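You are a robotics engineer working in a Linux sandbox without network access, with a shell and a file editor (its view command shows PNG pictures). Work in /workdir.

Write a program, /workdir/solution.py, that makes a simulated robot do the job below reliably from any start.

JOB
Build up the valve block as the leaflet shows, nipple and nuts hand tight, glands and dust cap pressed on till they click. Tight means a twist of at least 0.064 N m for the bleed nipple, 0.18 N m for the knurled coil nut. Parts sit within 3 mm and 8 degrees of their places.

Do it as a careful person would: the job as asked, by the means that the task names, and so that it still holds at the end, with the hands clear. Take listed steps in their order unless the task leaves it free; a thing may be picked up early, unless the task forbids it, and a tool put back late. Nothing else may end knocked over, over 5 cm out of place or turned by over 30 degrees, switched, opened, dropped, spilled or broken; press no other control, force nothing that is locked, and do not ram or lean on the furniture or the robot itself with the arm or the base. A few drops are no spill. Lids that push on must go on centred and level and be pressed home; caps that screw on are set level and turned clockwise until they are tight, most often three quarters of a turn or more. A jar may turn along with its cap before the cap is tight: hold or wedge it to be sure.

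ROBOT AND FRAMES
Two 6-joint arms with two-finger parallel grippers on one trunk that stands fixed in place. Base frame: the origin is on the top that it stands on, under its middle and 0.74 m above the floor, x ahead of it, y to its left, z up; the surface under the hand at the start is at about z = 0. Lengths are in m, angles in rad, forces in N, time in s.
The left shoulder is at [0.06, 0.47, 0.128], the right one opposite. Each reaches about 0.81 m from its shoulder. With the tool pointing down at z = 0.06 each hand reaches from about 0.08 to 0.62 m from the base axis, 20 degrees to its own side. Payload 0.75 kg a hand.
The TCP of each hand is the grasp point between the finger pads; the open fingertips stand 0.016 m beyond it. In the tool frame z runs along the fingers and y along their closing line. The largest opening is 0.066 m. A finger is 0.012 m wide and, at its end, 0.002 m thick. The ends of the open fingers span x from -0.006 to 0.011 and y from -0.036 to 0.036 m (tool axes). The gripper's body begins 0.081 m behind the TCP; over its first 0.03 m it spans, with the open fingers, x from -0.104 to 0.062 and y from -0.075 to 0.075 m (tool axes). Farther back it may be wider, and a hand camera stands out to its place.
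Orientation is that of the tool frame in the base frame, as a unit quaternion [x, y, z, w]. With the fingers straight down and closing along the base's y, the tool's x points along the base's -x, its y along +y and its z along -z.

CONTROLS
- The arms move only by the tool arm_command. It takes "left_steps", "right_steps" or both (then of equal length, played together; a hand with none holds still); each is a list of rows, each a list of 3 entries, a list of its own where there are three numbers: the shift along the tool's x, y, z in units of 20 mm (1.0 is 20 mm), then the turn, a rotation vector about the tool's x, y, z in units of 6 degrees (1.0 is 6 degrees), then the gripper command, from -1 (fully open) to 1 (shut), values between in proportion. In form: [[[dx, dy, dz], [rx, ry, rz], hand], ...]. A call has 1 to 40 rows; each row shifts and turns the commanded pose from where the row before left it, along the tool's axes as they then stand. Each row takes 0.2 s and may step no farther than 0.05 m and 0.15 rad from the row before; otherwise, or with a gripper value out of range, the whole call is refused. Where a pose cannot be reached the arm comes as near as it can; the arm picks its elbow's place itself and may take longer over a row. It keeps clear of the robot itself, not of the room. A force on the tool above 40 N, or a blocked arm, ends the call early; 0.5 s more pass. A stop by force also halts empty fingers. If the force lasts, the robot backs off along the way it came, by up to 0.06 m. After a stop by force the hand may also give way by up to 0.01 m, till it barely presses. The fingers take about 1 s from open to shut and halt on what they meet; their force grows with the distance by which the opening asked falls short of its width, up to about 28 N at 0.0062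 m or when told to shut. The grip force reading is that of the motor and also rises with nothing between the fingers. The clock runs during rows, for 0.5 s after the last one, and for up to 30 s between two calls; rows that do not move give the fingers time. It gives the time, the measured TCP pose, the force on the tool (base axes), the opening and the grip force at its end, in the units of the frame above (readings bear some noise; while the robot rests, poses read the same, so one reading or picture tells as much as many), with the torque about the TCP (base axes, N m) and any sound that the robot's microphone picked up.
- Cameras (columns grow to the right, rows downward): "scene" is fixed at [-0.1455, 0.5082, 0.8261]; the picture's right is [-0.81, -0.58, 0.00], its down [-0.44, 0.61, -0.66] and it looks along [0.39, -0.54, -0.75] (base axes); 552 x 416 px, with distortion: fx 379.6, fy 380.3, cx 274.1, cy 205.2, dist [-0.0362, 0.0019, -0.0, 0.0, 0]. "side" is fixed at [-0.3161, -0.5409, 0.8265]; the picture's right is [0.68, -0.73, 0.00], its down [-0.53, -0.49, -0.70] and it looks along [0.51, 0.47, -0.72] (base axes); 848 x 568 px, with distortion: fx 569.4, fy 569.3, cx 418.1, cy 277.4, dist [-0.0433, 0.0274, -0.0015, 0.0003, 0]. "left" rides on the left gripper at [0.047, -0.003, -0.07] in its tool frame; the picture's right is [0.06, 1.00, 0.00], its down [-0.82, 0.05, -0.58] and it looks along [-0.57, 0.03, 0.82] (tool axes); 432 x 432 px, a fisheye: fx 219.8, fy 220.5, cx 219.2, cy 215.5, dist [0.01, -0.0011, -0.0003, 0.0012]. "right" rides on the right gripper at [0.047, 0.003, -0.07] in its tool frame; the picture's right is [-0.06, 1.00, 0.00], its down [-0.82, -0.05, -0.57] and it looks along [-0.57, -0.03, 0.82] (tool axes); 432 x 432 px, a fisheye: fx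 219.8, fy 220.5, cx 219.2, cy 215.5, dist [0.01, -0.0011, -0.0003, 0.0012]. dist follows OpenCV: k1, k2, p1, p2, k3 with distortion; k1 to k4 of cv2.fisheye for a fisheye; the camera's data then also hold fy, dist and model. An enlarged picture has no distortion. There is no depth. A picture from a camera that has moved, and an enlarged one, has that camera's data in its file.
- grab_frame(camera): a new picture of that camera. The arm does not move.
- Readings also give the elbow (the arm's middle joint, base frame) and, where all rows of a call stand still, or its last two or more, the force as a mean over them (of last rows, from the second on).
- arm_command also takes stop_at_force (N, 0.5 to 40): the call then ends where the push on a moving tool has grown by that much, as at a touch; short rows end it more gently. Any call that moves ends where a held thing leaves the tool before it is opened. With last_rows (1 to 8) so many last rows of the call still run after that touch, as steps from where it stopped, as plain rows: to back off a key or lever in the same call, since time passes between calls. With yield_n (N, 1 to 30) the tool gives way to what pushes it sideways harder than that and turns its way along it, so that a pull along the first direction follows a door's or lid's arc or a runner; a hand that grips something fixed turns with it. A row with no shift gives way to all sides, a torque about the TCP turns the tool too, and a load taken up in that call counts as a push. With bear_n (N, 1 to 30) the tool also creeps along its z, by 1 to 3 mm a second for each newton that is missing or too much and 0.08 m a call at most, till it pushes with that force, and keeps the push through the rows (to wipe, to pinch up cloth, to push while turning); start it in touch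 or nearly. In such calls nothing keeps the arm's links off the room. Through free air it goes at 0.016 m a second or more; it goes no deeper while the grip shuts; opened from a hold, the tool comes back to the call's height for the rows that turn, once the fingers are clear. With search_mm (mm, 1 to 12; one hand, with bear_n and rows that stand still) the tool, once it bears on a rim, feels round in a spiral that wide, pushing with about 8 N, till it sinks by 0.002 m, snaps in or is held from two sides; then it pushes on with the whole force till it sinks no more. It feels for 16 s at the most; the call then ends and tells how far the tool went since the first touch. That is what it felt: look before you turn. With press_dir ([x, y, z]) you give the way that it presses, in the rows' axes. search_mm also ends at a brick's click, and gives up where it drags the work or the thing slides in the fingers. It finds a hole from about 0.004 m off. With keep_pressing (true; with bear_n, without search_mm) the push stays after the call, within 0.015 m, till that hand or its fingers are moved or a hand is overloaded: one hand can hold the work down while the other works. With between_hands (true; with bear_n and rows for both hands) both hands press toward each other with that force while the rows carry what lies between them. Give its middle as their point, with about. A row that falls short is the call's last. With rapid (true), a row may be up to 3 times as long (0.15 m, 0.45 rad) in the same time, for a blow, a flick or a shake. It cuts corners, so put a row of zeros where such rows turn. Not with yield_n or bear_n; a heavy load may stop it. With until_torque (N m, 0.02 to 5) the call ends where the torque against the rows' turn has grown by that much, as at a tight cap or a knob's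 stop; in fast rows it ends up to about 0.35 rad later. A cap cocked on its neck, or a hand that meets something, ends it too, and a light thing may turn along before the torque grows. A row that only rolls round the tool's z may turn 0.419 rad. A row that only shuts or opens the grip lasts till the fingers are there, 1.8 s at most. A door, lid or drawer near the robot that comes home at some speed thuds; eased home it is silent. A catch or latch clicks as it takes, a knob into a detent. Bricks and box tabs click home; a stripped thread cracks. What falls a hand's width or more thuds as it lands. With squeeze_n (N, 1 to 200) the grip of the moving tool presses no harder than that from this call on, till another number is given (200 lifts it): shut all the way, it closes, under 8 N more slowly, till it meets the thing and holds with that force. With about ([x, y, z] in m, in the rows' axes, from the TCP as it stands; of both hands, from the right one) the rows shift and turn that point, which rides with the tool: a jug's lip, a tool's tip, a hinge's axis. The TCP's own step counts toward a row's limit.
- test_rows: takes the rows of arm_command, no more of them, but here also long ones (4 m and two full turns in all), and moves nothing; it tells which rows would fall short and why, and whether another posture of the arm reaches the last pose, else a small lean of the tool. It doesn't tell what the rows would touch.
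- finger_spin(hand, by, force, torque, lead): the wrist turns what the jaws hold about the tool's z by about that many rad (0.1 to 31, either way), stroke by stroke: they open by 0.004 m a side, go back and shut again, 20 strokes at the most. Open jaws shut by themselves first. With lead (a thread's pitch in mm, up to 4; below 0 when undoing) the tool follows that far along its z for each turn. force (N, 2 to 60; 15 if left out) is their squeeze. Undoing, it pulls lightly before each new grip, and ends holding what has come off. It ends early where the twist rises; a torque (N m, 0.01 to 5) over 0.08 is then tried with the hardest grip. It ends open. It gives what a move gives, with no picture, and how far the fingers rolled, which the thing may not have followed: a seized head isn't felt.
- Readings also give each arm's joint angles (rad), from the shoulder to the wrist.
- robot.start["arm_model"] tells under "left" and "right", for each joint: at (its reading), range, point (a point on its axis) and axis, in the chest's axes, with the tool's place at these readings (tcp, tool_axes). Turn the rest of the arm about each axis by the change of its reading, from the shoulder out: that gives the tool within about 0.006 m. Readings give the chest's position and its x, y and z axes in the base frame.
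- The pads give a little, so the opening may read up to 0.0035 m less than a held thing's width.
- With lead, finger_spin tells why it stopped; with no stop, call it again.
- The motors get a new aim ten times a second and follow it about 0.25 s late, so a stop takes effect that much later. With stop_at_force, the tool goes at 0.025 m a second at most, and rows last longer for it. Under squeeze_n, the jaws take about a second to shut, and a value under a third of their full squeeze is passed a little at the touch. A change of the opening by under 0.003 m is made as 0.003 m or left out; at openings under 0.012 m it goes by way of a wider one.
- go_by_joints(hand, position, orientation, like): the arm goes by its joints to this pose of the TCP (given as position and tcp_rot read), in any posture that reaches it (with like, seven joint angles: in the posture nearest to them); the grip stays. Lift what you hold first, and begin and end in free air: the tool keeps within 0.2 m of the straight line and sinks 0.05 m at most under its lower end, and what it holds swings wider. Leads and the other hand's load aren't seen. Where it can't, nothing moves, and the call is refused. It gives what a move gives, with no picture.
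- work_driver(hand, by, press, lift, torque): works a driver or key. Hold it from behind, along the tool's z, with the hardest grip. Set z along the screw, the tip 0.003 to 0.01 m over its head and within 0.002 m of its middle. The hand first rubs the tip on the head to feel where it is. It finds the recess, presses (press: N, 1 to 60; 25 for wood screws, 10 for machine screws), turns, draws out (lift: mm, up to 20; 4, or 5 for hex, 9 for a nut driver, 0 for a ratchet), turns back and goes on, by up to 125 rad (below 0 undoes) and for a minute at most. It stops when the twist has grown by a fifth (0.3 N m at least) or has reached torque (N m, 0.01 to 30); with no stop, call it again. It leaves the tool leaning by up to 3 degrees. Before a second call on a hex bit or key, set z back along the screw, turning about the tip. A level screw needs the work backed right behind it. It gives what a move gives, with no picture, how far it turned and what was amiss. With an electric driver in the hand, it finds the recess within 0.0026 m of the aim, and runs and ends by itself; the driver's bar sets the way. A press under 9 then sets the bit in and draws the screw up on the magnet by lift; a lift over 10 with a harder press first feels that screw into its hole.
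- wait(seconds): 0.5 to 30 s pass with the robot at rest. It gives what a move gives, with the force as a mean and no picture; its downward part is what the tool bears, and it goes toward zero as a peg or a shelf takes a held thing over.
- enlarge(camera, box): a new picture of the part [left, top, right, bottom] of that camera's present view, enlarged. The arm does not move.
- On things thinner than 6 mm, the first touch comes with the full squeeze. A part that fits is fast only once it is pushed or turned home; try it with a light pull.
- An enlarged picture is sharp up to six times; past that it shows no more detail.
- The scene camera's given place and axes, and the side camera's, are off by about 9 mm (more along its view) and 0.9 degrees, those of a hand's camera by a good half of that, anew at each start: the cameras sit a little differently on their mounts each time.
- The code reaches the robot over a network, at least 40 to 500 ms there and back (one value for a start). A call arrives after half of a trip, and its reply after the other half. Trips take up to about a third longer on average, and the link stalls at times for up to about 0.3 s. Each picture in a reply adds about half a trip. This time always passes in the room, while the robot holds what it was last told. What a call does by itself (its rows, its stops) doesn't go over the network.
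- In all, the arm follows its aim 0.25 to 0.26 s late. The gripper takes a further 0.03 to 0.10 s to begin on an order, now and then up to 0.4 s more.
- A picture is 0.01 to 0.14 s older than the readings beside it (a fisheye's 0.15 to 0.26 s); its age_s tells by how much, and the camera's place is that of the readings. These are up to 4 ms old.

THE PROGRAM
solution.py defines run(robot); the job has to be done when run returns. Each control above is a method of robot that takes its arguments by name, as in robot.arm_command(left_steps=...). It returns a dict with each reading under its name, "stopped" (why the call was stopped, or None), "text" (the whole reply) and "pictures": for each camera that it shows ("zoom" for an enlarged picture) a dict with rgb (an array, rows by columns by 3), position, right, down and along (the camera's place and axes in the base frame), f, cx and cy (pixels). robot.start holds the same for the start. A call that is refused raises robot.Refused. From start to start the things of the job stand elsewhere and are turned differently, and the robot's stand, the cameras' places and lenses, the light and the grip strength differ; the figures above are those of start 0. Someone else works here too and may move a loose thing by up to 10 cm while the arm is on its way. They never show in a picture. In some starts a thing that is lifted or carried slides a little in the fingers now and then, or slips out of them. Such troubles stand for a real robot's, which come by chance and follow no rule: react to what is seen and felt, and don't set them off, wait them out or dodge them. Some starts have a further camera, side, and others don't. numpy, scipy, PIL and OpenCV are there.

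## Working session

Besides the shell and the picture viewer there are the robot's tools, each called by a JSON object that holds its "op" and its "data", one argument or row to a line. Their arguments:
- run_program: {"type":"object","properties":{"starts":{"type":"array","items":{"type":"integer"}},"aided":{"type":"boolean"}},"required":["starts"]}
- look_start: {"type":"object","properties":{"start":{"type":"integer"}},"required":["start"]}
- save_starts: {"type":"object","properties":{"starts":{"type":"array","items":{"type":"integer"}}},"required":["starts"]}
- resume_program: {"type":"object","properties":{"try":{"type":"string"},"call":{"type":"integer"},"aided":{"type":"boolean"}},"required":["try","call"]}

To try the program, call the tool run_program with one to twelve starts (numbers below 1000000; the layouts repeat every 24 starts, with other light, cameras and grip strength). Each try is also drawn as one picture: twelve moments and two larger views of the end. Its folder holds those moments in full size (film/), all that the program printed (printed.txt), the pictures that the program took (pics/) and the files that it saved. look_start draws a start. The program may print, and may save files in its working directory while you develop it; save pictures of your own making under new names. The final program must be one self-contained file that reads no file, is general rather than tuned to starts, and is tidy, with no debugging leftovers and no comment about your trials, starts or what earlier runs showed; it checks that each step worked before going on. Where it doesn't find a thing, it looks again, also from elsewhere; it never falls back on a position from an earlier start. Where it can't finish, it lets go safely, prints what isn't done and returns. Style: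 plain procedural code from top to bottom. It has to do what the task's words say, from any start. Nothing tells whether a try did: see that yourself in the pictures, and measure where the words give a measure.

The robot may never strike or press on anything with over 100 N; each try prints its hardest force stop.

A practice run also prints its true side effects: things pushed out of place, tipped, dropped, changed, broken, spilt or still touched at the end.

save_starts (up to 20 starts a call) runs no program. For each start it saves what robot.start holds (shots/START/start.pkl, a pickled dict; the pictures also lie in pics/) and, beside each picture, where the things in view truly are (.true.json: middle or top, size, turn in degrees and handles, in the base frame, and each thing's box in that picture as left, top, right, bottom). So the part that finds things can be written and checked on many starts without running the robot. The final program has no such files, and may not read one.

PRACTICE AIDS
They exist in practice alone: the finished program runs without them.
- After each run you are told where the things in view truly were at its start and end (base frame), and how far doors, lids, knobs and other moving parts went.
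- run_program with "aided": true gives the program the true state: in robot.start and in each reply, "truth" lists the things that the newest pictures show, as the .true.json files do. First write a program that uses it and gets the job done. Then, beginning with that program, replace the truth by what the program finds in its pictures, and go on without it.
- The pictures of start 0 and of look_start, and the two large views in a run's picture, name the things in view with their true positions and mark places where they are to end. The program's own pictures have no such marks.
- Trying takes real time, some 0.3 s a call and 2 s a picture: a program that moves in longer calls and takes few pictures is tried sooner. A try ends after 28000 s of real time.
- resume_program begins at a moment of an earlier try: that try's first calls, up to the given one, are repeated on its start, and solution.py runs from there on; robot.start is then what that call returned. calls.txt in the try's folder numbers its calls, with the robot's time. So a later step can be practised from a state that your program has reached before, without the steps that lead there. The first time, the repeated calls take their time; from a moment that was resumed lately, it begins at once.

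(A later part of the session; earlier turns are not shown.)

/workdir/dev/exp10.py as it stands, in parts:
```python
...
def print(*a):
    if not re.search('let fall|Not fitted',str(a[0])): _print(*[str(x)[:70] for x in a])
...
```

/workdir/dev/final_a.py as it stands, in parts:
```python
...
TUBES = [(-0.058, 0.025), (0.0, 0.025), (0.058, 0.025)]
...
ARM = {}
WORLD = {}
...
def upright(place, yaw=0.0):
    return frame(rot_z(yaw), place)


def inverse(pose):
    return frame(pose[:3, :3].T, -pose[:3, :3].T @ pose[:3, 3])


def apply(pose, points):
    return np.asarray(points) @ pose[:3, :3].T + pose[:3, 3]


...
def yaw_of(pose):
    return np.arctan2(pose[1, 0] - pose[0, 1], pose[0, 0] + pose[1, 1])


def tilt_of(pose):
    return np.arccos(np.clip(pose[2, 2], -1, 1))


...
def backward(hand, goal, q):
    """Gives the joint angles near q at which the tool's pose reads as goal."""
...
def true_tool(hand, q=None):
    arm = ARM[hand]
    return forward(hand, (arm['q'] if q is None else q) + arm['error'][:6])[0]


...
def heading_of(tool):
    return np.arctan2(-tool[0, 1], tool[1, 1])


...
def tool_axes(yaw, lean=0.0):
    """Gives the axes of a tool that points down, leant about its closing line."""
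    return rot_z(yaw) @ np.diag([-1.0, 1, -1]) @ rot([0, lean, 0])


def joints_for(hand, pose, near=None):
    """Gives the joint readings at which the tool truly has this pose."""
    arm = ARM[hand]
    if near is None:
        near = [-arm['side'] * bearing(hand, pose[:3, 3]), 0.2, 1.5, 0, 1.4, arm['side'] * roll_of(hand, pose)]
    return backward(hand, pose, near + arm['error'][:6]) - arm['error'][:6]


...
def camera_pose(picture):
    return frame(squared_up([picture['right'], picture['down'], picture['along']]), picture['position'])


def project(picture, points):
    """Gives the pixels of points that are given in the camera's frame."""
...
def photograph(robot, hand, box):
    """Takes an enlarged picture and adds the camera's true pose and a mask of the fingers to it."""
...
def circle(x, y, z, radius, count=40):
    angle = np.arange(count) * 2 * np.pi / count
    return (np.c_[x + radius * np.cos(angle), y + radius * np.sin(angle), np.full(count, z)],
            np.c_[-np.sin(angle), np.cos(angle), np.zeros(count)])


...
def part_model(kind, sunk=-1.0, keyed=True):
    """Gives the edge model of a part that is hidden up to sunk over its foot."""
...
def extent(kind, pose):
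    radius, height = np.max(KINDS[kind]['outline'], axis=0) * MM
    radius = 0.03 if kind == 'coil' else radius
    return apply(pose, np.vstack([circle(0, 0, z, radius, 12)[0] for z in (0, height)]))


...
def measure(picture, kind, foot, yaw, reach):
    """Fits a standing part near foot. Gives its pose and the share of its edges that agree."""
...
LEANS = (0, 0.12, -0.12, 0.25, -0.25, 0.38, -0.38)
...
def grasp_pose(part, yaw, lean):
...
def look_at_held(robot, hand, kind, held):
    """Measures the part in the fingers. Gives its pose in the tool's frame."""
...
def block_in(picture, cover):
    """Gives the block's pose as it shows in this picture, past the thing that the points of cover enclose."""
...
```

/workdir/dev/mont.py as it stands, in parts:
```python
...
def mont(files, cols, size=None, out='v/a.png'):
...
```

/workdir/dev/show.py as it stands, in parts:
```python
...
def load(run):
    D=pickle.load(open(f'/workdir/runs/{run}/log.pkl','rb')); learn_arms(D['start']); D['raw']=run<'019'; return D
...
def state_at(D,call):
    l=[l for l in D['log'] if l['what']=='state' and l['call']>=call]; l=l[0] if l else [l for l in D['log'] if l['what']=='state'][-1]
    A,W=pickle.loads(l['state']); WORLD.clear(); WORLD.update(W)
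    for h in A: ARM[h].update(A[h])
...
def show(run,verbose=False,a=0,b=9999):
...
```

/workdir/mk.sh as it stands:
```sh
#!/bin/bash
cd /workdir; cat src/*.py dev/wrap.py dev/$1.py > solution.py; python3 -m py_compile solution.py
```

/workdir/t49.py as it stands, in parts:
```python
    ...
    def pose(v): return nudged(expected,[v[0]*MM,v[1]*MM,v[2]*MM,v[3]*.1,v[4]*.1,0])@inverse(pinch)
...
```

{"op": "run_program", "data": {
  "starts": [170,171,173,175,176,177]
}}

```text
start 170: the program ran to its end; ended at 2171 s after 1150 calls; force stops 0; side effects: none; picture: runs/024_start170/film.png
truly, at the start (base frame, m): piston middle [0.08, 0.142, 0.025], turned -64.0 degrees; piston middle [0.164, 0.308, 0.025], turned -98.0 degrees; valve plunger middle [0.306, 0.2, 0.035], turned -114.0 degrees; coil seal middle [0.294, -0.205, 0.033], turned -87.0 degrees; solenoid coil middle [0.134, -0.145, 0.02], turned -91.0 degrees; valve plunger middle [0.29, 0.163, 0.035], turned -114.0 degrees; coil seal middle [0.297, -0.261, 0.033], turned -87.0 degrees; solenoid coil middle [0.201, -0.223, 0.02], turned -118.0 degrees; valve plunger middle [0.274, 0.126, 0.035], turned -114.0 degrees; coil seal middle [0.301, -0.317, 0.033], turned -87.0 degrees; solenoid coil middle [0.111, -0.233, 0.02], turned -57.0 degrees; piston gland middle [0.15, 0.125, 0.009], turned -72.0 degrees; piston gland middle [0.064, 0.209, 0.009], turned -68.0 degrees; bleed nipple middle [0.258, 0.09, 0.037], turned -114.0 degrees; dust cap middle [-0.013, 0.219, 0.008], turned -103.0 degrees; knurled coil nut middle [0.007, -0.18, 0.011], turned -107.0 degrees
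truly, at the end (base frame, m): piston middle [0.15, 0.042, 0.043], turned 11.0 degrees; piston middle [0.15, -0.013, 0.043], turned -128.0 degrees; valve plunger middle [0.2, 0.043, 0.089], turned -134.0 degrees; coil seal middle [0.2, 0.044, 0.052], turned -120.0 degrees; solenoid coil middle [0.205, -0.072, 0.075], turned -90.0 degrees; valve plunger middle [0.2, -0.015, 0.089], turned -128.0 degrees; coil seal middle [0.2, -0.073, 0.052], turned -90.0 degrees; solenoid coil middle [0.205, 0.044, 0.075], turned -85.0 degrees; valve plunger middle [0.2, -0.073, 0.089], turned -137.0 degrees; coil seal middle [0.2, -0.015, 0.052], turned -27.0 degrees; solenoid coil middle [0.205, -0.014, 0.075], turned -89.0 degrees; piston gland middle [0.15, -0.013, 0.052], turned -28.0 degrees; piston gland middle [0.15, 0.041, 0.052], turned -67.0 degrees; bleed nipple middle [0.15, -0.071, 0.057], turned -133.0 degrees; dust cap middle [0.15, -0.071, 0.07], turned -30.0 degrees; knurled coil nut middle [0.2, -0.015, 0.106], turned 78.0 degrees
coil: it has been moved
All parts are fitted.

start 171: the program ran to its end; ended at 1686 s after 830 calls; force stops 0; side effects: none; picture: runs/024_start171/film.png
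truly, at the start (base frame, m): piston middle [0.197, -0.099, 0.025], turned 68.0 degrees; piston middle [0.265, -0.308, 0.025], turned 54.0 degrees; valve plunger middle [0.044, -0.271, 0.035], turned 107.0 degrees; coil seal middle [0.066, 0.217, 0.033], turned 127.0 degrees; solenoid coil middle [0.196, 0.091, 0.02], turned 63.0 degrees; valve plunger middle [0.032, -0.233, 0.035], turned 107.0 degrees; coil seal middle [0.032, 0.261, 0.033], turned 127.0 degrees; solenoid coil middle [0.272, 0.077, 0.02], turned 94.0 degrees; valve plunger middle [0.02, -0.194, 0.035], turned 107.0 degrees; coil seal middle [-0.002, 0.305, 0.033], turned 127.0 degrees; solenoid coil middle [0.169, 0.251, 0.02], turned 67.0 degrees; piston gland middle [0.264, -0.209, 0.009], turned 104.0 degrees; piston gland middle [0.155, -0.248, 0.009], turned 52.0 degrees; bleed nipple middle [0.009, -0.156, 0.037], turned 107.0 degrees; dust cap middle [0.252, -0.361, 0.008], turned 129.0 degrees; knurled coil nut middle [0.137, 0.164, 0.011], turned 79.0 degrees
truly, at the end (base frame, m): piston middle [0.15, -0.037, 0.043], turned 74.0 degrees; piston middle [0.15, -0.091, 0.043], turned 70.0 degrees; valve plunger middle [0.1, 0.023, 0.089], turned 90.0 degrees; coil seal middle [0.1, 0.023, 0.053], turned 126.0 degrees; solenoid coil middle [0.095, -0.092, 0.075], turned 91.0 degrees; valve plunger middle [0.1, -0.035, 0.089], turned 94.0 degrees; coil seal middle [0.1, -0.093, 0.053], turned 144.0 degrees; solenoid coil middle [0.095, -0.035, 0.075], turned 88.0 degrees; valve plunger middle [0.1, -0.093, 0.089], turned 94.0 degrees; coil seal middle [0.1, -0.034, 0.053], turned -129.0 degrees; solenoid coil middle [-0.057, 0.307, 0.017], turned 58.0 degrees; piston gland middle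 [0.15, -0.091, 0.052], turned 120.0 degrees; piston gland middle [0.15, -0.037, 0.052], turned 53.0 degrees; bleed nipple middle [0.15, 0.021, 0.057], turned 60.0 degrees; dust cap middle [0.15, 0.021, 0.07], turned 166.0 degrees; knurled coil nut middle [0.137, 0.164, 0.011], turned 79.0 degrees
piston: it has been moved
coil: it would not go in
Giving up: row 7 steps farther than a row can; nothing moved
The hand could not be taken aside: row 6 steps farther than a row can; nothing moved
Not fitted: coil, nut, nut, nut.

start 173: the program ran to its end; ended at 1845 s after 1061 calls; force stops 0; side effects: none; picture: runs/024_start173/film.png
truly, at the start (base frame, m): piston middle [0.238, -0.115, 0.025], turned 111.0 degrees; piston middle [0.314, -0.226, 0.025], turned 105.0 degrees; valve plunger middle [0.003, -0.244, 0.035], turned 82.0 degrees; coil seal middle [-0.059, 0.158, 0.033], turned 78.0 degrees; solenoid coil middle [0.2, 0.005, 0.02], turned 95.0 degrees; valve plunger middle [0.008, -0.204, 0.035], turned 82.0 degrees; coil seal middle [-0.047, 0.212, 0.033], turned 78.0 degrees; solenoid coil middle [0.098, 0.189, 0.02], turned 72.0 degrees; valve plunger middle [0.014, -0.165, 0.035], turned 82.0 degrees; coil seal middle [-0.035, 0.267, 0.033], turned 78.0 degrees; solenoid coil middle [0.191, 0.291, 0.02], turned 74.0 degrees; piston gland middle [0.136, -0.232, 0.009], turned 74.0 degrees; piston gland middle [0.205, -0.216, 0.009], turned 88.0 degrees; bleed nipple middle [0.019, -0.125, 0.037], turned 82.0 degrees; dust cap middle [0.121, -0.331, 0.008], turned 71.0 degrees; knurled coil nut middle [0.205, 0.179, 0.011], turned 95.0 degrees
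truly, at the end (base frame, m): piston middle [0.15, -0.091, 0.043], turned 111.0 degrees; piston middle [0.15, -0.037, 0.043], turned 86.0 degrees; valve plunger middle [0.1, -0.035, 0.089], turned 66.0 degrees; coil seal middle [0.1, 0.024, 0.052], turned 60.0 degrees; solenoid coil middle [0.095, -0.094, 0.075], turned 90.0 degrees; valve plunger middle [0.1, 0.023, 0.089], turned 68.0 degrees; coil seal middle [0.1, -0.035, 0.052], turned -180.0 degrees; solenoid coil middle [0.095, -0.035, 0.075], turned 89.0 degrees; valve plunger middle [0.1, -0.093, 0.089], turned 66.0 degrees; coil seal middle [0.1, -0.093, 0.052], turned 119.0 degrees; solenoid coil middle [0.096, 0.023, 0.075], turned 90.0 degrees; piston gland middle [0.15, -0.091, 0.052], turned 89.0 degrees; piston gland middle [0.15, -0.037, 0.052], turned 103.0 degrees; bleed nipple middle [0.15, 0.021, 0.057], turned 59.0 degrees; dust cap middle [0.15, 0.021, 0.07], turned 30.0 degrees; knurled coil nut middle [0.1, -0.093, 0.106], turned -79.0 degrees
piston: it has been moved
All parts are fitted.

start 175: the program ran to its end; ended at 1898 s after 990 calls; force stops 0; side effects: none; picture: runs/024_start175/film.png
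truly, at the start (base frame, m): piston middle [0.308, -0.08, 0.025], turned 104.0 degrees; piston middle [0.225, -0.109, 0.025], turned 114.0 degrees; valve plunger middle [0.066, -0.267, 0.035], turned 88.0 degrees; coil seal middle [0.04, 0.123, 0.033], turned 106.0 degrees; solenoid coil middle [0.29, 0.063, 0.02], turned 112.0 degrees; valve plunger middle [0.068, -0.227, 0.035], turned 88.0 degrees; coil seal middle [0.024, 0.177, 0.033], turned 106.0 degrees; solenoid coil middle [0.214, 0.16, 0.02], turned 53.0 degrees; valve plunger middle [0.069, -0.187, 0.035], turned 88.0 degrees; coil seal middle [0.009, 0.231, 0.033], turned 106.0 degrees; solenoid coil middle [0.168, 0.361, 0.02], turned 64.0 degrees; piston gland middle [0.166, -0.178, 0.009], turned 115.0 degrees; piston gland middle [0.173, -0.251, 0.009], turned 77.0 degrees; bleed nipple middle [0.07, -0.147, 0.037], turned 88.0 degrees; dust cap middle [0.144, -0.324, 0.008], turned 55.0 degrees; knurled coil nut middle [0.361, 0.194, 0.011], turned 95.0 degrees
truly, at the end (base frame, m): piston middle [0.2, -0.041, 0.043], turned 74.0 degrees; piston middle [0.2, 0.013, 0.043], turned -157.0 degrees; valve plunger middle [0.15, 0.073, 0.089], turned 71.0 degrees; solenoid coil middle [0.145, -0.043, 0.075], turned 92.0 degrees; valve plunger middle [0.15, 0.015, 0.089], turned 71.0 degrees; coil seal middle [0.15, 0.015, 0.052], turned -167.0 degrees; solenoid coil middle [0.145, 0.073, 0.075], turned 89.0 degrees; valve plunger middle [0.15, -0.043, 0.089], turned 72.0 degrees; coil seal middle [0.15, 0.073, 0.052], turned 149.0 degrees; solenoid coil middle [0.145, 0.015, 0.075], turned 88.0 degrees; piston gland middle [0.2, 0.013, 0.052], turned 130.0 degrees; piston gland middle [0.2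, -0.041, 0.052], turned 48.0 degrees; bleed nipple middle [0.2, 0.071, 0.057], turned 60.0 degrees; dust cap middle [0.2, 0.071, 0.07], turned 1.0 degrees; knurled coil nut middle [0.15, 0.015, 0.106], turned -126.0 degrees; knurled coil nut middle [0.15, 0.073, 0.106], turned -88.0 degrees
All parts are fitted.

start 176: the program ran to its end; ended at 1805 s after 1031 calls; force stops 0; side effects: none; picture: runs/024_start176/film.png
truly, at the start (base frame, m): piston middle [0.053, 0.109, 0.025], turned -123.0 degrees; piston middle [0.075, 0.224, 0.025], turned -108.0 degrees; valve plunger middle [0.326, 0.185, 0.035], turned -95.0 degrees; coil seal middle [0.283, -0.13, 0.033], turned -91.0 degrees; solenoid coil middle [0.06, -0.112, 0.02], turned -114.0 degrees; valve plunger middle [0.322, 0.145, 0.035], turned -95.0 degrees; coil seal middle [0.282, -0.186, 0.033], turned -91.0 degrees; solenoid coil middle [0.144, -0.205, 0.02], turned -105.0 degrees; valve plunger middle [0.319, 0.106, 0.035], turned -95.0 degrees; coil seal middle [0.281, -0.242, 0.033], turned -91.0 degrees; solenoid coil middle [0.119, -0.32, 0.02], turned -104.0 degrees; piston gland middle [0.124, 0.164, 0.009], turned -57.0 degrees; piston gland middle [0.206, 0.264, 0.009], turned -61.0 degrees; bleed nipple middle [0.315, 0.066, 0.037], turned -95.0 degrees; dust cap middle [0.188, 0.2, 0.008], turned -60.0 degrees; knurled coil nut middle [-0.024, -0.119, 0.011], turned -101.0 degrees
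truly, at the end (base frame, m): piston middle [0.15, -0.013, 0.043], turned -152.0 degrees; piston middle [0.15, 0.041, 0.043], turned -172.0 degrees; valve plunger middle [0.2, -0.073, 0.089], turned -132.0 degrees; coil seal middle [0.2, -0.014, 0.052], turned -92.0 degrees; solenoid coil middle [0.205, -0.015, 0.075], turned -92.0 degrees; valve plunger middle [0.2, -0.015, 0.089], turned -114.0 degrees; coil seal middle [0.2, 0.043, 0.052], turned -167.0 degrees; solenoid coil middle [0.205, 0.042, 0.075], turned -91.0 degrees; valve plunger middle [0.2, 0.043, 0.089], turned -111.0 degrees; coil seal middle [0.2, -0.073, 0.052], turned -138.0 degrees; solenoid coil middle [0.205, -0.072, 0.075], turned -90.0 degrees; piston gland middle [0.15, -0.013, 0.052], turned -42.0 degrees; piston gland middle [0.15, 0.041, 0.052], turned -90.0 degrees; bleed nipple middle [0.15, -0.071, 0.057], turned -120.0 degrees; dust cap middle [0.15, -0.071, 0.07], turned -30.0 degrees; knurled coil nut middle [0.2, -0.073, 0.106], turned -20.0 degrees
coil: it has been moved
All parts are fitted.

start 177: the program ran to its end; ended at 1796 s after 981 calls; force stops 0; side effects: none; picture: runs/024_start177/film.png
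truly, at the start (base frame, m): piston middle [0.014, 0.149, 0.025], turned -67.0 degrees; piston middle [0.06, 0.205, 0.025], turned -113.0 degrees; valve plunger middle [0.27, 0.194, 0.035], turned -84.0 degrees; coil seal middle [0.273, -0.25, 0.033], turned -100.0 degrees; solenoid coil middle [0.161, -0.184, 0.02], turned -91.0 degrees; valve plunger middle [0.274, 0.155, 0.035], turned -84.0 degrees; coil seal middle [0.263, -0.305, 0.033], turned -100.0 degrees; solenoid coil middle [0.107, -0.255, 0.02], turned -80.0 degrees; valve plunger middle [0.278, 0.115, 0.035], turned -84.0 degrees; coil seal middle [0.253, -0.361, 0.033], turned -100.0 degrees; solenoid coil middle [0.108, -0.334, 0.02], turned -67.0 degrees; piston gland middle [0.189, 0.137, 0.009], turned -79.0 degrees; piston gland middle [0.256, 0.265, 0.009], turned -107.0 degrees; bleed nipple middle [0.282, 0.075, 0.037], turned -84.0 degrees; dust cap middle [0.066, 0.321, 0.008], turned -112.0 degrees; knurled coil nut middle [0.169, -0.263, 0.011], turned -90.0 degrees
truly, at the end (base frame, m): piston middle [0.15, -0.013, 0.043], turned -53.0 degrees; piston middle [0.15, 0.041, 0.043], turned -53.0 degrees; valve plunger middle [0.2, -0.015, 0.089], turned -98.0 degrees; coil seal middle [0.2, 0.043, 0.052], turned -119.0 degrees; solenoid coil middle [0.205, 0.043, 0.075], turned -89.0 degrees; valve plunger middle [0.2, -0.073, 0.089], turned -100.0 degrees; coil seal middle [0.2, -0.015, 0.052], turned -164.0 degrees; solenoid coil middle [0.205, -0.016, 0.075], turned -90.0 degrees; valve plunger middle [0.2, 0.043, 0.089], turned -79.0 degrees; coil seal middle [0.2, -0.073, 0.052], turned -71.0 degrees; solenoid coil middle [0.205, -0.073, 0.075], turned -90.0 degrees; piston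 gland middle [0.15, -0.013, 0.052], turned -92.0 degrees; piston gland middle [0.15, 0.041, 0.052], turned -168.0 degrees; bleed nipple middle [0.15, -0.071, 0.057], turned -179.0 degrees; dust cap middle [0.15, -0.071, 0.07], turned -65.0 degrees; knurled coil nut middle [0.2, 0.043, 0.106], turned 108.0 degrees
All parts are fitted.
```

```bash
cd /workdir; ls runs/024_start171 | head; ls runs/024_start171/pics | tail -12; tail -45 runs/024_start171/calls.txt | cut -c1-260
```

```text
calls.txt
film
film.png
pics
printed.txt
solution.py
871_zoom.json
871_zoom.png
873_zoom.json
873_zoom.png
877_zoom.json
877_zoom.png
881_zoom.json
881_zoom.png
885_zoom.json
885_zoom.png
889_zoom.json
889_zoom.png
780 1609.2 s arm_command
781 1611.5 s arm_command
782 1612.8 s arm_command
783 1614.0 s go_by_joints
784 1615.2 s arm_command
785 1617.4 s arm_command
786 1621.4 s arm_command
787 1622.9 s arm_command
788 1624.0 s arm_command
789 1625.6 s arm_command
790 1629.1 s arm_command
791 1632.7 s arm_command
792 1636.1 s arm_command
793 1642.7 s arm_command
794 1643.8 s arm_command
795 1645.5 s arm_command
796 1646.8 s arm_command
797 1648.1 s arm_command
798 1650.4 s arm_command
799 1652.2 s arm_command
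800 1653.3 s arm_command
801 1655.0 s arm_command
802 1656.2 s arm_command
803 1657.5 s arm_command
804 1658.6 s go_by_joints
805 1661.5 s arm_command
806 1662.6 s go_by_joints
807 1663.0 s enlarge
808 1668.5 s arm_command
809 1669.6 s go_by_joints
810 1670.1 s enlarge
811 1671.8 s arm_command
812 1672.1 s enlarge
813 1673.4 s arm_command
814 1675.0 s arm_command
815 1675.5 s enlarge
816 1676.7 s arm_command
817 1678.3 s arm_command
818 1678.7 s enlarge
819 1680.0 s arm_command
820 1681.6 s arm_command
821 1682.0 s enlarge
822 1683.3 s arm_command
823 1684.9 s arm_command
824 1685.2 s enlarge
```

View /workdir/runs/024_start171/film.png

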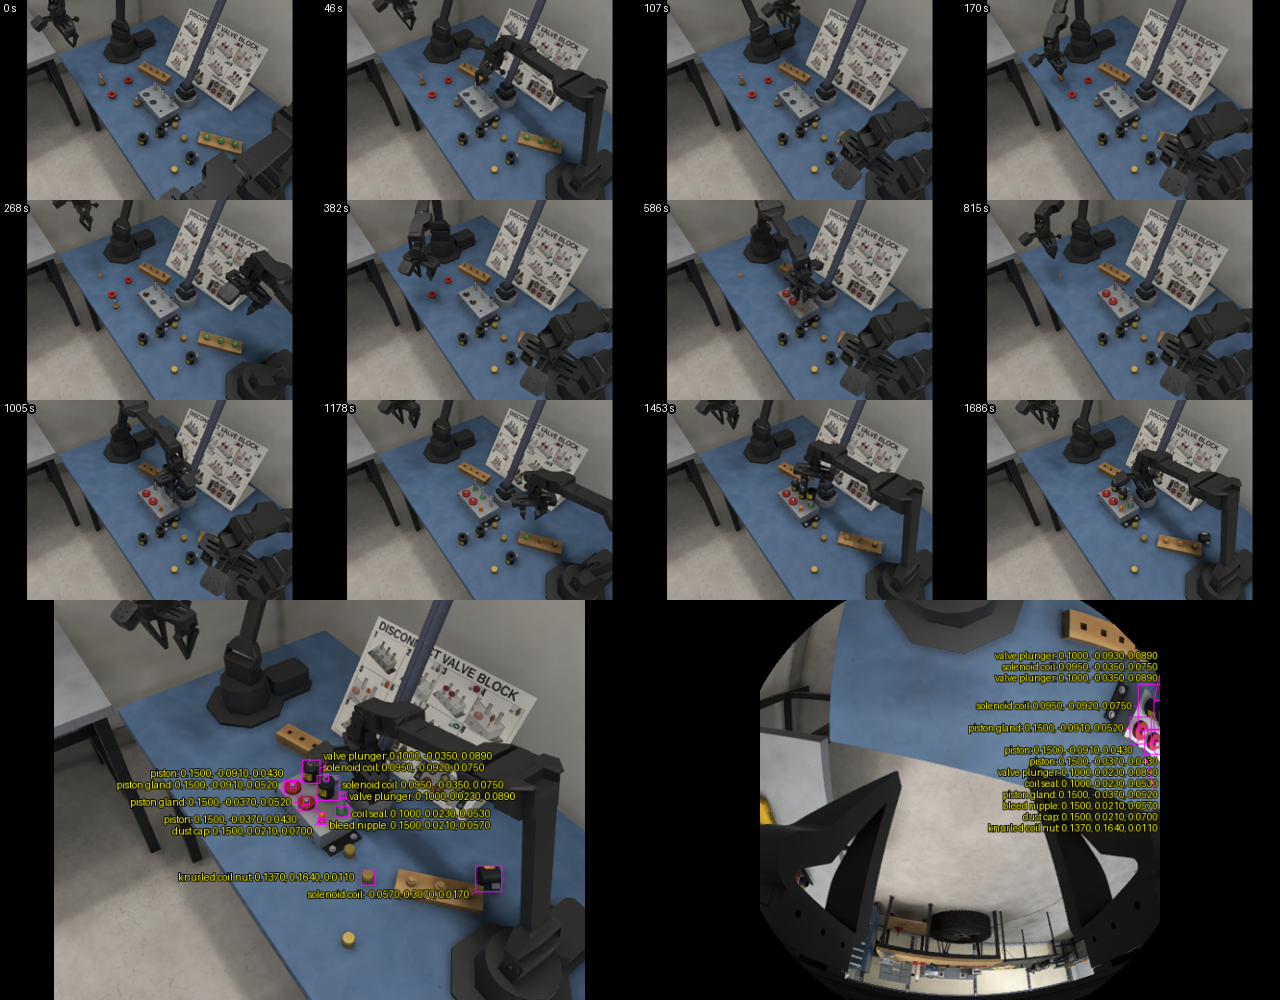

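```bash
cd /workdir; cat dev/mont.py; grep -n -v "arm_command$" runs/024_start171/calls.txt | tail -48 | tr '\n' ';'; ls runs/024_start171/pics/*.png | tail -24 | tr '\n' ' '; ls runs/024_start171/film; python3 - <<'EOF'
import sys,glob,cv2; sys.path.insert(0,'dev')
from mont import mont
F=sorted(glob.glob('runs/024_start171/pics/*.png'))[-18:]
I=[]
for f in F:
    im=cv2.imread(f); cv2.putText(im,f.split('/')[-1][:3],(5,30),0,1,(0,255,255),2); I.append(im)
mont(I,6,250)
EOF
```

```text
import sys, cv2, numpy as np
def mont(files, cols, size=None, out='v/a.png'):
    ims=[cv2.imread(f) if isinstance(f,str) else f for f in files]
    if size is None: size=ims[0].shape[1]
    h=int(ims[0].shape[0]*size/ims[0].shape[1])
    ims=[cv2.resize(i,(size,h),interpolation=cv2.INTER_AREA) for i in ims]
    for f,i in zip(files,ims):
        if isinstance(f,str): cv2.putText(i,f.split('/')[-1][:-4],(3,12),0,0.4,(0,255,255),1)
    while len(ims)%cols: ims.append(np.zeros_like(ims[0]))
    cv2.imwrite(out,np.vstack([np.hstack(ims[i:i+cols]) for i in range(0,len(ims),cols)]))
if __name__=='__main__':
    mont(sys.argv[3:],int(sys.argv[1]),int(sys.argv[2]))
638:638 1301.2 s go_by_joints;639:639 1301.6 s enlarge;640:640 1302.9 s test_rows;641:641 1303.4 s test_rows;643:643 1310.1 s go_by_joints;644:644 1310.4 s enlarge;645:645 1311.4 s test_rows;646:646 1311.8 s test_rows;650:650 1326.3 s enlarge;656:656 1339.1 s enlarge;657:657 1339.9 s enlarge;675:675 1383.4 s go_by_joints;676:676 1383.8 s enlarge;678:678 1388.9 s test_rows;679:679 1389.3 s test_rows;681:681 1393.8 s go_by_joints;682:682 1394.2 s enlarge;683:683 1395.1 s test_rows;684:684 1395.5 s test_rows;686:686 1401.2 s enlarge;691:691 1412.3 s enlarge;692:692 1413.3 s enlarge;705:705 1444.4 s go_by_joints;706:706 1444.8 s enlarge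;707:707 1445.5 s enlarge;719:719 1472.6 s go_by_joints;720:720 1473.0 s enlarge;721:721 1473.8 s enlarge;735:735 1507.5 s go_by_joints;736:736 1507.9 s enlarge;737:737 1508.7 s enlarge;749:749 1535.6 s go_by_joints;750:750 1536.0 s enlarge;751:751 1536.7 s enlarge;764:764 1567.4 s go_by_joints;765:765 1567.8 s enlarge;766:766 1568.6 s enlarge;783:783 1614.0 s go_by_joints;804:804 1658.6 s go_by_joints;806:806 1662.6 s go_by_joints;807:807 1663.0 s enlarge;809:809 1669.6 s go_by_joints;810:810 1670.1 s enlarge;812:812 1672.1 s enlarge;815:815 1675.5 s enlarge;818:818 1678.7 s enlarge;821:821 1682.0 s enlarge;824:824 1685.2 s enlarge;runs/024_start171/pics/713_zoom.png runs/024_start171/pics/714_zoom.png runs/024_start171/pics/734_zoom.png runs/024_start171/pics/740_zoom.png runs/024_start171/pics/744_zoom.png runs/024_start171/pics/749_zoom.png runs/024_start171/pics/750_zoom.png runs/024_start171/pics/764_zoom.png runs/024_start171/pics/765_zoom.png runs/024_start171/pics/779_zoom.png runs/024_start171/pics/780_zoom.png runs/024_start171/pics/795_zoom.png runs/024_start171/pics/796_zoom.png runs/024_start171/pics/810_zoom.png runs/024_start171/pics/811_zoom.png runs/024_start171/pics/825_zoom.png runs/024_start171/pics/826_zoom.png runs/024_start171/pics/868_zoom.png runs/024_start171/pics/871_zoom.png runs/024_start171/pics/873_zoom.png runs/024_start171/pics/877_zoom.png runs/024_start171/pics/881_zoom.png runs/024_start171/pics/885_zoom.png runs/024_start171/pics/889_zoom.png 00_0s.png
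01_46s.png
02_107s.png
03_170s.png
04_268s.png
05_382s.png
06_586s.png
07_815s.png
08_1005s.png
09_1178s.png
10_1453s.png
11_1686s.png
```

View /workdir/v/a.png

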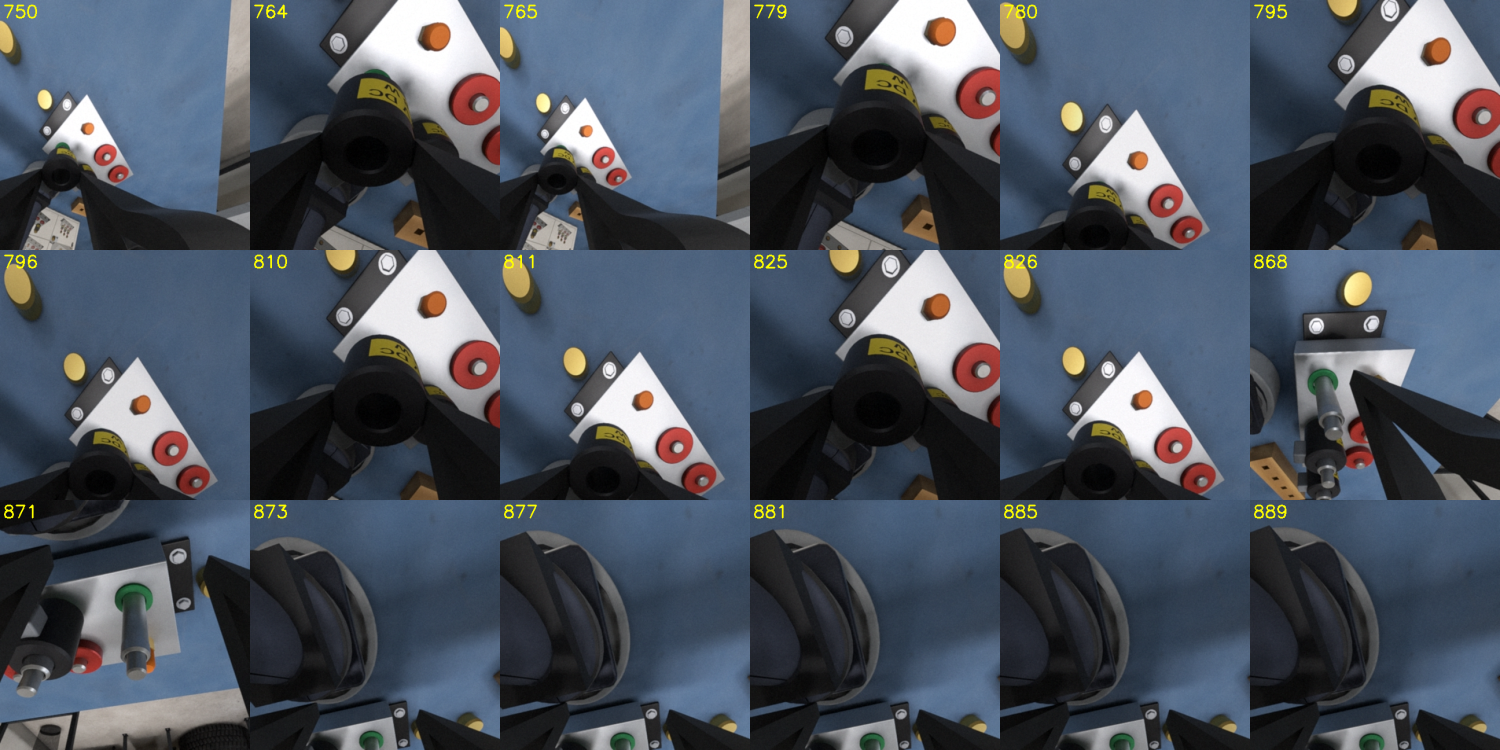

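```bash
cd /workdir; ./mk.sh exp6
```

```text
(no output)
```

{"op": "run_program", "data": {
  "starts": [171,195],
  "aided": true
}}

```text
start 171: the program ran to its end; ended at 2681 s after 1278 calls; force stops 0; side effects: none; picture: runs/025_start171/film.png
truly, at the start (base frame, m): piston middle [0.197, -0.099, 0.025], turned 68.0 degrees; piston middle [0.265, -0.308, 0.025], turned 54.0 degrees; valve plunger middle [0.044, -0.271, 0.035], turned 107.0 degrees; coil seal middle [0.066, 0.217, 0.033], turned 127.0 degrees; solenoid coil middle [0.196, 0.091, 0.02], turned 63.0 degrees; valve plunger middle [0.032, -0.233, 0.035], turned 107.0 degrees; coil seal middle [0.032, 0.261, 0.033], turned 127.0 degrees; solenoid coil middle [0.272, 0.077, 0.02], turned 94.0 degrees; valve plunger middle [0.02, -0.194, 0.035], turned 107.0 degrees; coil seal middle [-0.002, 0.305, 0.033], turned 127.0 degrees; solenoid coil middle [0.169, 0.251, 0.02], turned 67.0 degrees; piston gland middle [0.264, -0.209, 0.009], turned 104.0 degrees; piston gland middle [0.155, -0.248, 0.009], turned 52.0 degrees; bleed nipple middle [0.009, -0.156, 0.037], turned 107.0 degrees; dust cap middle [0.252, -0.361, 0.008], turned 129.0 degrees; knurled coil nut middle [0.137, 0.164, 0.011], turned 79.0 degrees
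truly, at the end (base frame, m): piston middle [0.15, -0.037, 0.043], turned 98.0 degrees; piston middle [0.15, -0.091, 0.043], turned 85.0 degrees; valve plunger middle [0.1, -0.035, 0.089], turned 94.0 degrees; coil seal middle [0.1, -0.093, 0.052], turned 144.0 degrees; solenoid coil middle [0.095, -0.092, 0.075], turned 91.0 degrees; valve plunger middle [0.1, 0.023, 0.089], turned 93.0 degrees; coil seal middle [0.1, -0.035, 0.052], turned -159.0 degrees; solenoid coil middle [0.096, -0.035, 0.075], turned 88.0 degrees; valve plunger middle [0.1, -0.093, 0.089], turned 94.0 degrees; coil seal middle [0.1, 0.023, 0.052], turned 109.0 degrees; solenoid coil middle [0.095, 0.024, 0.075], turned 86.0 degrees; piston gland middle [0.15, -0.037, 0.052], turned 118.0 degrees; piston gland middle [0.15, -0.091, 0.052], turned 53.0 degrees; bleed nipple middle [0.15, 0.021, 0.057], turned 60.0 degrees; dust cap middle [0.15, 0.021, 0.07], turned 166.0 degrees; knurled coil nut middle [0.1, -0.035, 0.106], turned -113.0 degrees
gland: stopped in row 6 (right hand): the held thing left the tool; the commanded pose is now the measured one
coil: stopped in row 6 (right hand): the held thing left the tool; the commanded pose is now the measured one
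coil: stopped in row 1 (left hand): the held thing left the tool; the commanded pose is now the measured one
coil: stopped in row 11 (left hand): the held thing left the tool; the commanded pose is now the measured one
nut: it has been moved
All parts are fitted.

start 195: the program ran to its end; ended at 1680 s after 992 calls; force stops 0; side effects: none; picture: runs/025_start195/film.png
truly, at the start (base frame, m): piston middle [0.197, -0.099, 0.025], turned 68.0 degrees; piston middle [0.265, -0.308, 0.025], turned 54.0 degrees; valve plunger middle [0.044, -0.271, 0.035], turned 107.0 degrees; coil seal middle [0.066, 0.217, 0.033], turned 127.0 degrees; solenoid coil middle [0.196, 0.091, 0.02], turned 63.0 degrees; valve plunger middle [0.032, -0.233, 0.035], turned 107.0 degrees; coil seal middle [0.032, 0.261, 0.033], turned 127.0 degrees; solenoid coil middle [0.272, 0.077, 0.02], turned 94.0 degrees; valve plunger middle [0.02, -0.194, 0.035], turned 107.0 degrees; coil seal middle [-0.002, 0.305, 0.033], turned 127.0 degrees; solenoid coil middle [0.169, 0.251, 0.02], turned 67.0 degrees; piston gland middle [0.264, -0.209, 0.009], turned 104.0 degrees; piston gland middle [0.155, -0.248, 0.009], turned 52.0 degrees; bleed nipple middle [0.009, -0.156, 0.037], turned 107.0 degrees; dust cap middle [0.252, -0.361, 0.008], turned 129.0 degrees; knurled coil nut middle [0.137, 0.164, 0.011], turned 79.0 degrees
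truly, at the end (base frame, m): piston middle [0.15, -0.037, 0.043], turned 99.0 degrees; piston middle [0.15, -0.091, 0.043], turned 54.0 degrees; valve plunger middle [0.1, 0.023, 0.089], turned 103.0 degrees; solenoid coil middle [0.095, -0.093, 0.075], turned 91.0 degrees; valve plunger middle [0.1, -0.035, 0.089], turned 93.0 degrees; coil seal middle [0.1, -0.093, 0.052], turned 143.0 degrees; solenoid coil middle [0.095, -0.036, 0.075], turned 90.0 degrees; valve plunger middle [0.1, -0.093, 0.089], turned 91.0 degrees; coil seal middle [0.1, -0.035, 0.052], turned -130.0 degrees; solenoid coil middle [0.095, 0.023, 0.075], turned 89.0 degrees; piston gland middle [0.15, -0.037, 0.052], turned 120.0 degrees; piston gland middle [0.15, -0.091, 0.052], turned 56.0 degrees; bleed nipple middle [0.15, 0.021, 0.057], turned 60.0 degrees; dust cap middle [0.15, 0.021, 0.07], turned 139.0 degrees; knurled coil nut middle [0.1, -0.093, 0.106], turned -99.0 degrees; knurled coil nut middle [0.1, 0.023, 0.106], turned -78.0 degrees
All parts are fitted.
```

```bash
cd /workdir; cp -r runs/024_start171 /tmp/keep171; python3 - <<'EOF'
import sys,glob,cv2; sys.path.insert(0,'dev')
from mont import mont
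mont(['runs/024_start171/pics/%d_zoom.png'%i for i in (740,744,749,764,779,795,810,825)],4,400)
EOF
sed -n 686,783p runs/024_start171/calls.txt | awk '{printf "%s:%.1f%s ", $1, $2-p, ($4=="arm_command"?"":substr($4,1,2)); p=$2}'; echo; sed -n 784,831p runs/024_start171/calls.txt | awk '{printf "%s:%.1f%s ", $1, $2-p, ($4=="arm_command"?"":substr($4,1,2)); p=$2}'; cat runs/024_start171/pics/749_zoom.json
```

```text
686:1401.2en 687:2.6 688:1.3 689:2.1 690:4.8 691:0.3en 692:1.0en 693:3.7 694:3.5 695:3.5 696:3.6 697:3.5 698:2.1 699:2.5 700:1.5 701:1.3 702:1.3 703:2.2 704:1.3 705:1.1go 706:0.4en 707:0.7en 708:3.7 709:3.7 710:3.5 711:3.5 712:2.4 713:2.5 714:1.2 715:1.3 716:1.4 717:1.5 718:1.2 719:1.2go 720:0.4en 721:0.8en 722:3.7 723:3.5 724:3.6 725:3.4 726:3.5 727:2.4 728:3.5 729:1.6 730:1.2 731:1.4 732:1.4 733:2.1 734:1.3 735:1.1go 736:0.4en 737:0.8en 738:3.9 739:3.6 740:2.1 741:3.5 742:3.5 743:1.8 744:1.3 745:1.3 746:1.4 747:2.1 748:1.3 749:1.1go 750:0.4en 751:0.7en 752:4.0 753:3.5 754:3.4 755:3.6 756:2.3 757:3.5 758:1.9 759:1.3 760:1.3 761:1.4 762:2.1 763:1.3 764:1.1go 765:0.4en 766:0.8en 767:3.8 768:3.4 769:3.8 770:3.5 771:2.6 772:3.5 773:3.5 774:3.6 775:3.5 776:3.6 777:1.9 778:1.3 779:1.3 780:1.3 781:2.3 782:1.3 783:1.2go 
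784:1615.2 785:2.2 786:4.0 787:1.5 788:1.1 789:1.6 790:3.5 791:3.6 792:3.4 793:6.6 794:1.1 795:1.7 796:1.3 797:1.3 798:2.3 799:1.8 800:1.1 801:1.7 802:1.2 803:1.3 804:1.1go 805:2.9 806:1.1go 807:0.4en 808:5.5 809:1.1go 810:0.5en 811:1.7 812:0.3en 813:1.3 814:1.6 815:0.5en 816:1.2 817:1.6 818:0.4en 819:1.3 820:1.6 821:0.4en 822:1.3 823:1.6 824:0.3en {"position": [0.1353, 0.0559, 0.2273], "right": [0.7052, -0.7089, -0.0121], "down": [-0.5844, -0.5909, 0.5562], "along": [-0.4014, -0.3851, -0.8309], "f": 367.6, "cx": 241.0, "cy": 280.0, "age_s": 0.246}
```

View /workdir/v/a.png

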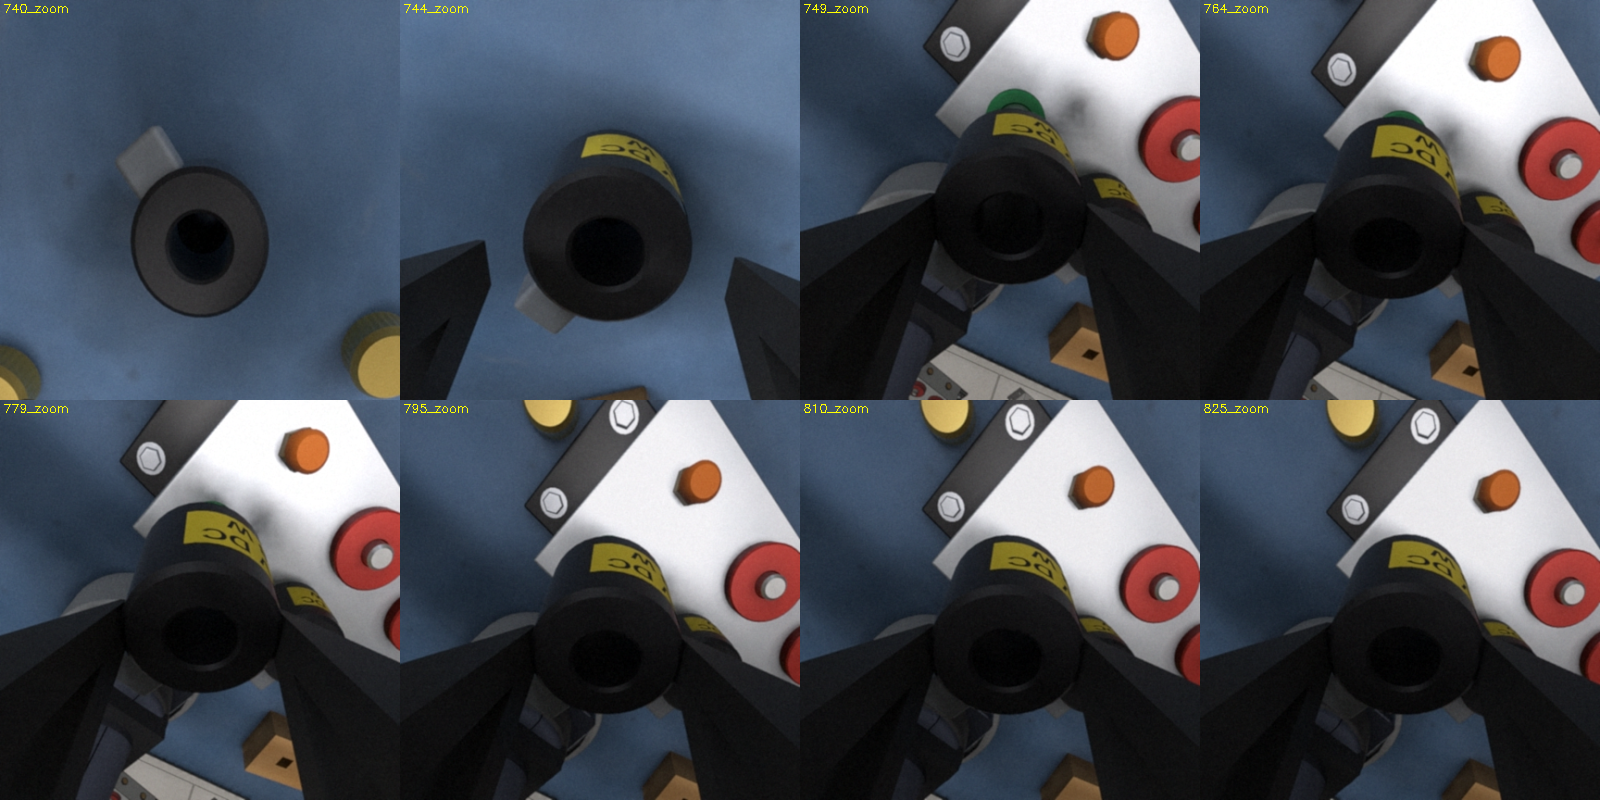

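```bash
cd /workdir; cat > dev/replay.py <<'EOF'
"""replay helpers for clean runs: pictures from pics/, state from a logged twin"""
import sys,json; sys.path.insert(0,'/workdir/dev')
from show import *
import show
from mont import mont
class Cam:
    def __init__(s,run): s.run=run; s.n=None
    def raw(s,n):
        p=json.load(open(f'/workdir/runs/{s.run}/pics/{n:03d}_zoom.json')); p['rgb']=cv2.imread(f'/workdir/runs/{s.run}/pics/{n:03d}_zoom.png')[...,::-1].copy(); return p
    def enlarge(s,camera,box): return dict(pictures=dict(zoom=s.raw(s.n)))
    def at(s,n,hand,gap,shut=False):
        s.n=n; a=ARM[hand]; T=camera_pose(s.raw(n))@inverse(a['mount']); a['q']=backward(hand,T,joints_for(hand,T)); a['reply']={hand+'_opening':gap}; a['opening']=0 if shut else gap
        return photograph(s,hand,[0,0,1,1])
def draw(p,kind,pose,colour=(255,255,0),im=None):
    im=np.clip(np.sqrt(p['rgb'][...,::-1]/255.)*255,0,255).astype(np.uint8).copy() if im is None else im; seen=inverse(p['pose'])@pose
    for u,v in project(p,apply(seen,part_model(kind)(inverse(seen)[:3,3])[0])): cv2.circle(im,(int(u),int(v)),1,colour,-1)
    return im
EOF
cat > t76.py <<'EOF'
import sys; sys.path.insert(0,'dev')
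from replay import *
D=load('025_start171'); c=[l['call'] for l in D['log'] if l['what']=='state' and l['tag']=='seal'][-1]; state_at(D,c)
WORLD['fitted']+=[('coil',TUBES[0]),('coil',TUBES[1])]
R=Cam('024_start171'); hand='left'; kind='coil'; N={}
show.note=lambda w,**k: N.update({w:k})
p=R.at(740,hand,.05); pose,share=measure(p,kind,np.array([.169,.251,0]),1.,90); print(pose[:3,3]*1000,np.degrees(yaw_of(pose)),share)
part=dict(kind=kind,pose=upright([*pose[:2,3],0],yaw_of(pose)),ground=0.)
R.at(744,hand,.05); T=true_tool(hand); print('tool',T[:3,3]*1000,np.degrees(heading_of(T)),T[:3,2])
lean=min(LEANS,key=lambda l:np.abs(tool_axes(heading_of(T),l)-T[:3,:3]).sum()); print('lean',lean)
held=inverse(grasp_pose(part,heading_of(T),lean))@part['pose']; I=[]
for n in (749,764,779,795,810,825):
    p=R.at(n,hand,.036,True); before=held; held=look_at_held(R,hand,kind,held); W=true_tool(hand)@held
    print(n,'held',held[:3,3]*1000,'axis',held[:3,2].round(3).tolist(),'share %.2f'%N['held']['share'],'foot',(apply(inverse(WORLD['block']),W[:3,3])-[*TUBES[2],0])*1000,'tilt %.1f'%np.degrees(tilt_of(W)),'q',ARM[hand]['q'].round(2).tolist())
    I.append(draw(p,kind,W,im=draw(p,kind,true_tool(hand)@before,(0,0,255))))
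    p=R.at(n+1,hand,.036,True); b=block_in(p,extent(kind,true_tool(hand)@held)); print('     block %.2f'%N['block']['share'],N['block']['change'][:3,3]*1000)
mont(I,3,520)
EOF
python3 t76.py
```

```text
[178.3 246.1  -0.2] 66.94677912892978 0.8712121212121212
tool [175.4 244.8  65.1] -163.2034848764235 [ 0. -0. -1.]
lean 0
749 held [ 7.9  3.5 38.2] axis [0.017, 0.002, -1.0] share 0.26 foot [ -0.5  -4.3 118.1] tilt 0.9 q [1.48, 0.33, 1.36, -0.01, 1.47, -0.94]
     block 0.94 [-0.  -0.3 -0. ]
764 held [ 4.3  1.1 40.3] axis [-0.006, -0.004, -1.0] share 0.31 foot [  0.5   3.3 118.3] tilt 1.7 q [1.5, 0.34, 1.35, -0.03, 1.49, -0.92]
     block 0.96 [ 0.1 -0.1 -0. ]
779 held [ 8.6  1.3 42.8] axis [-0.004, -0.005, -1.0] share 0.24 foot [  4.9  -3.8 120.4] tilt 1.5 q [1.49, 0.32, 1.35, -0.03, 1.49, -0.93]
     block 0.98 [-0.3 -0.1 -0.1]
795 held [ 5.7  0.1 45.6] axis [0.012, -0.01, -1.0] share 0.35 foot [ -2.1   1.2 112.9] tilt 6.4 q [1.54, 0.41, 1.25, -0.11, 1.59, -0.88]
     block 1.00 [-0.3 -0.3  0.1]
810 held [ 5.1  0.2 46. ] axis [0.019, -0.012, -1.0] share 0.37 foot [ -1.9  -0.8 116.3] tilt 6.9 q [1.54, 0.41, 1.24, -0.12, 1.6, -0.87]
     block 1.00 [-0.2 -0.2 -0.2]
825 held [ 5.2  0.5 47.3] axis [-0.064, 0.003, -0.998] share 0.51 foot [  0.3  -0.9 114.8] tilt 12.3 q [1.54, 0.41, 1.23, -0.12, 1.62, -0.87]
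     block 1.00 [-0.3 -0.5  0.1]
```

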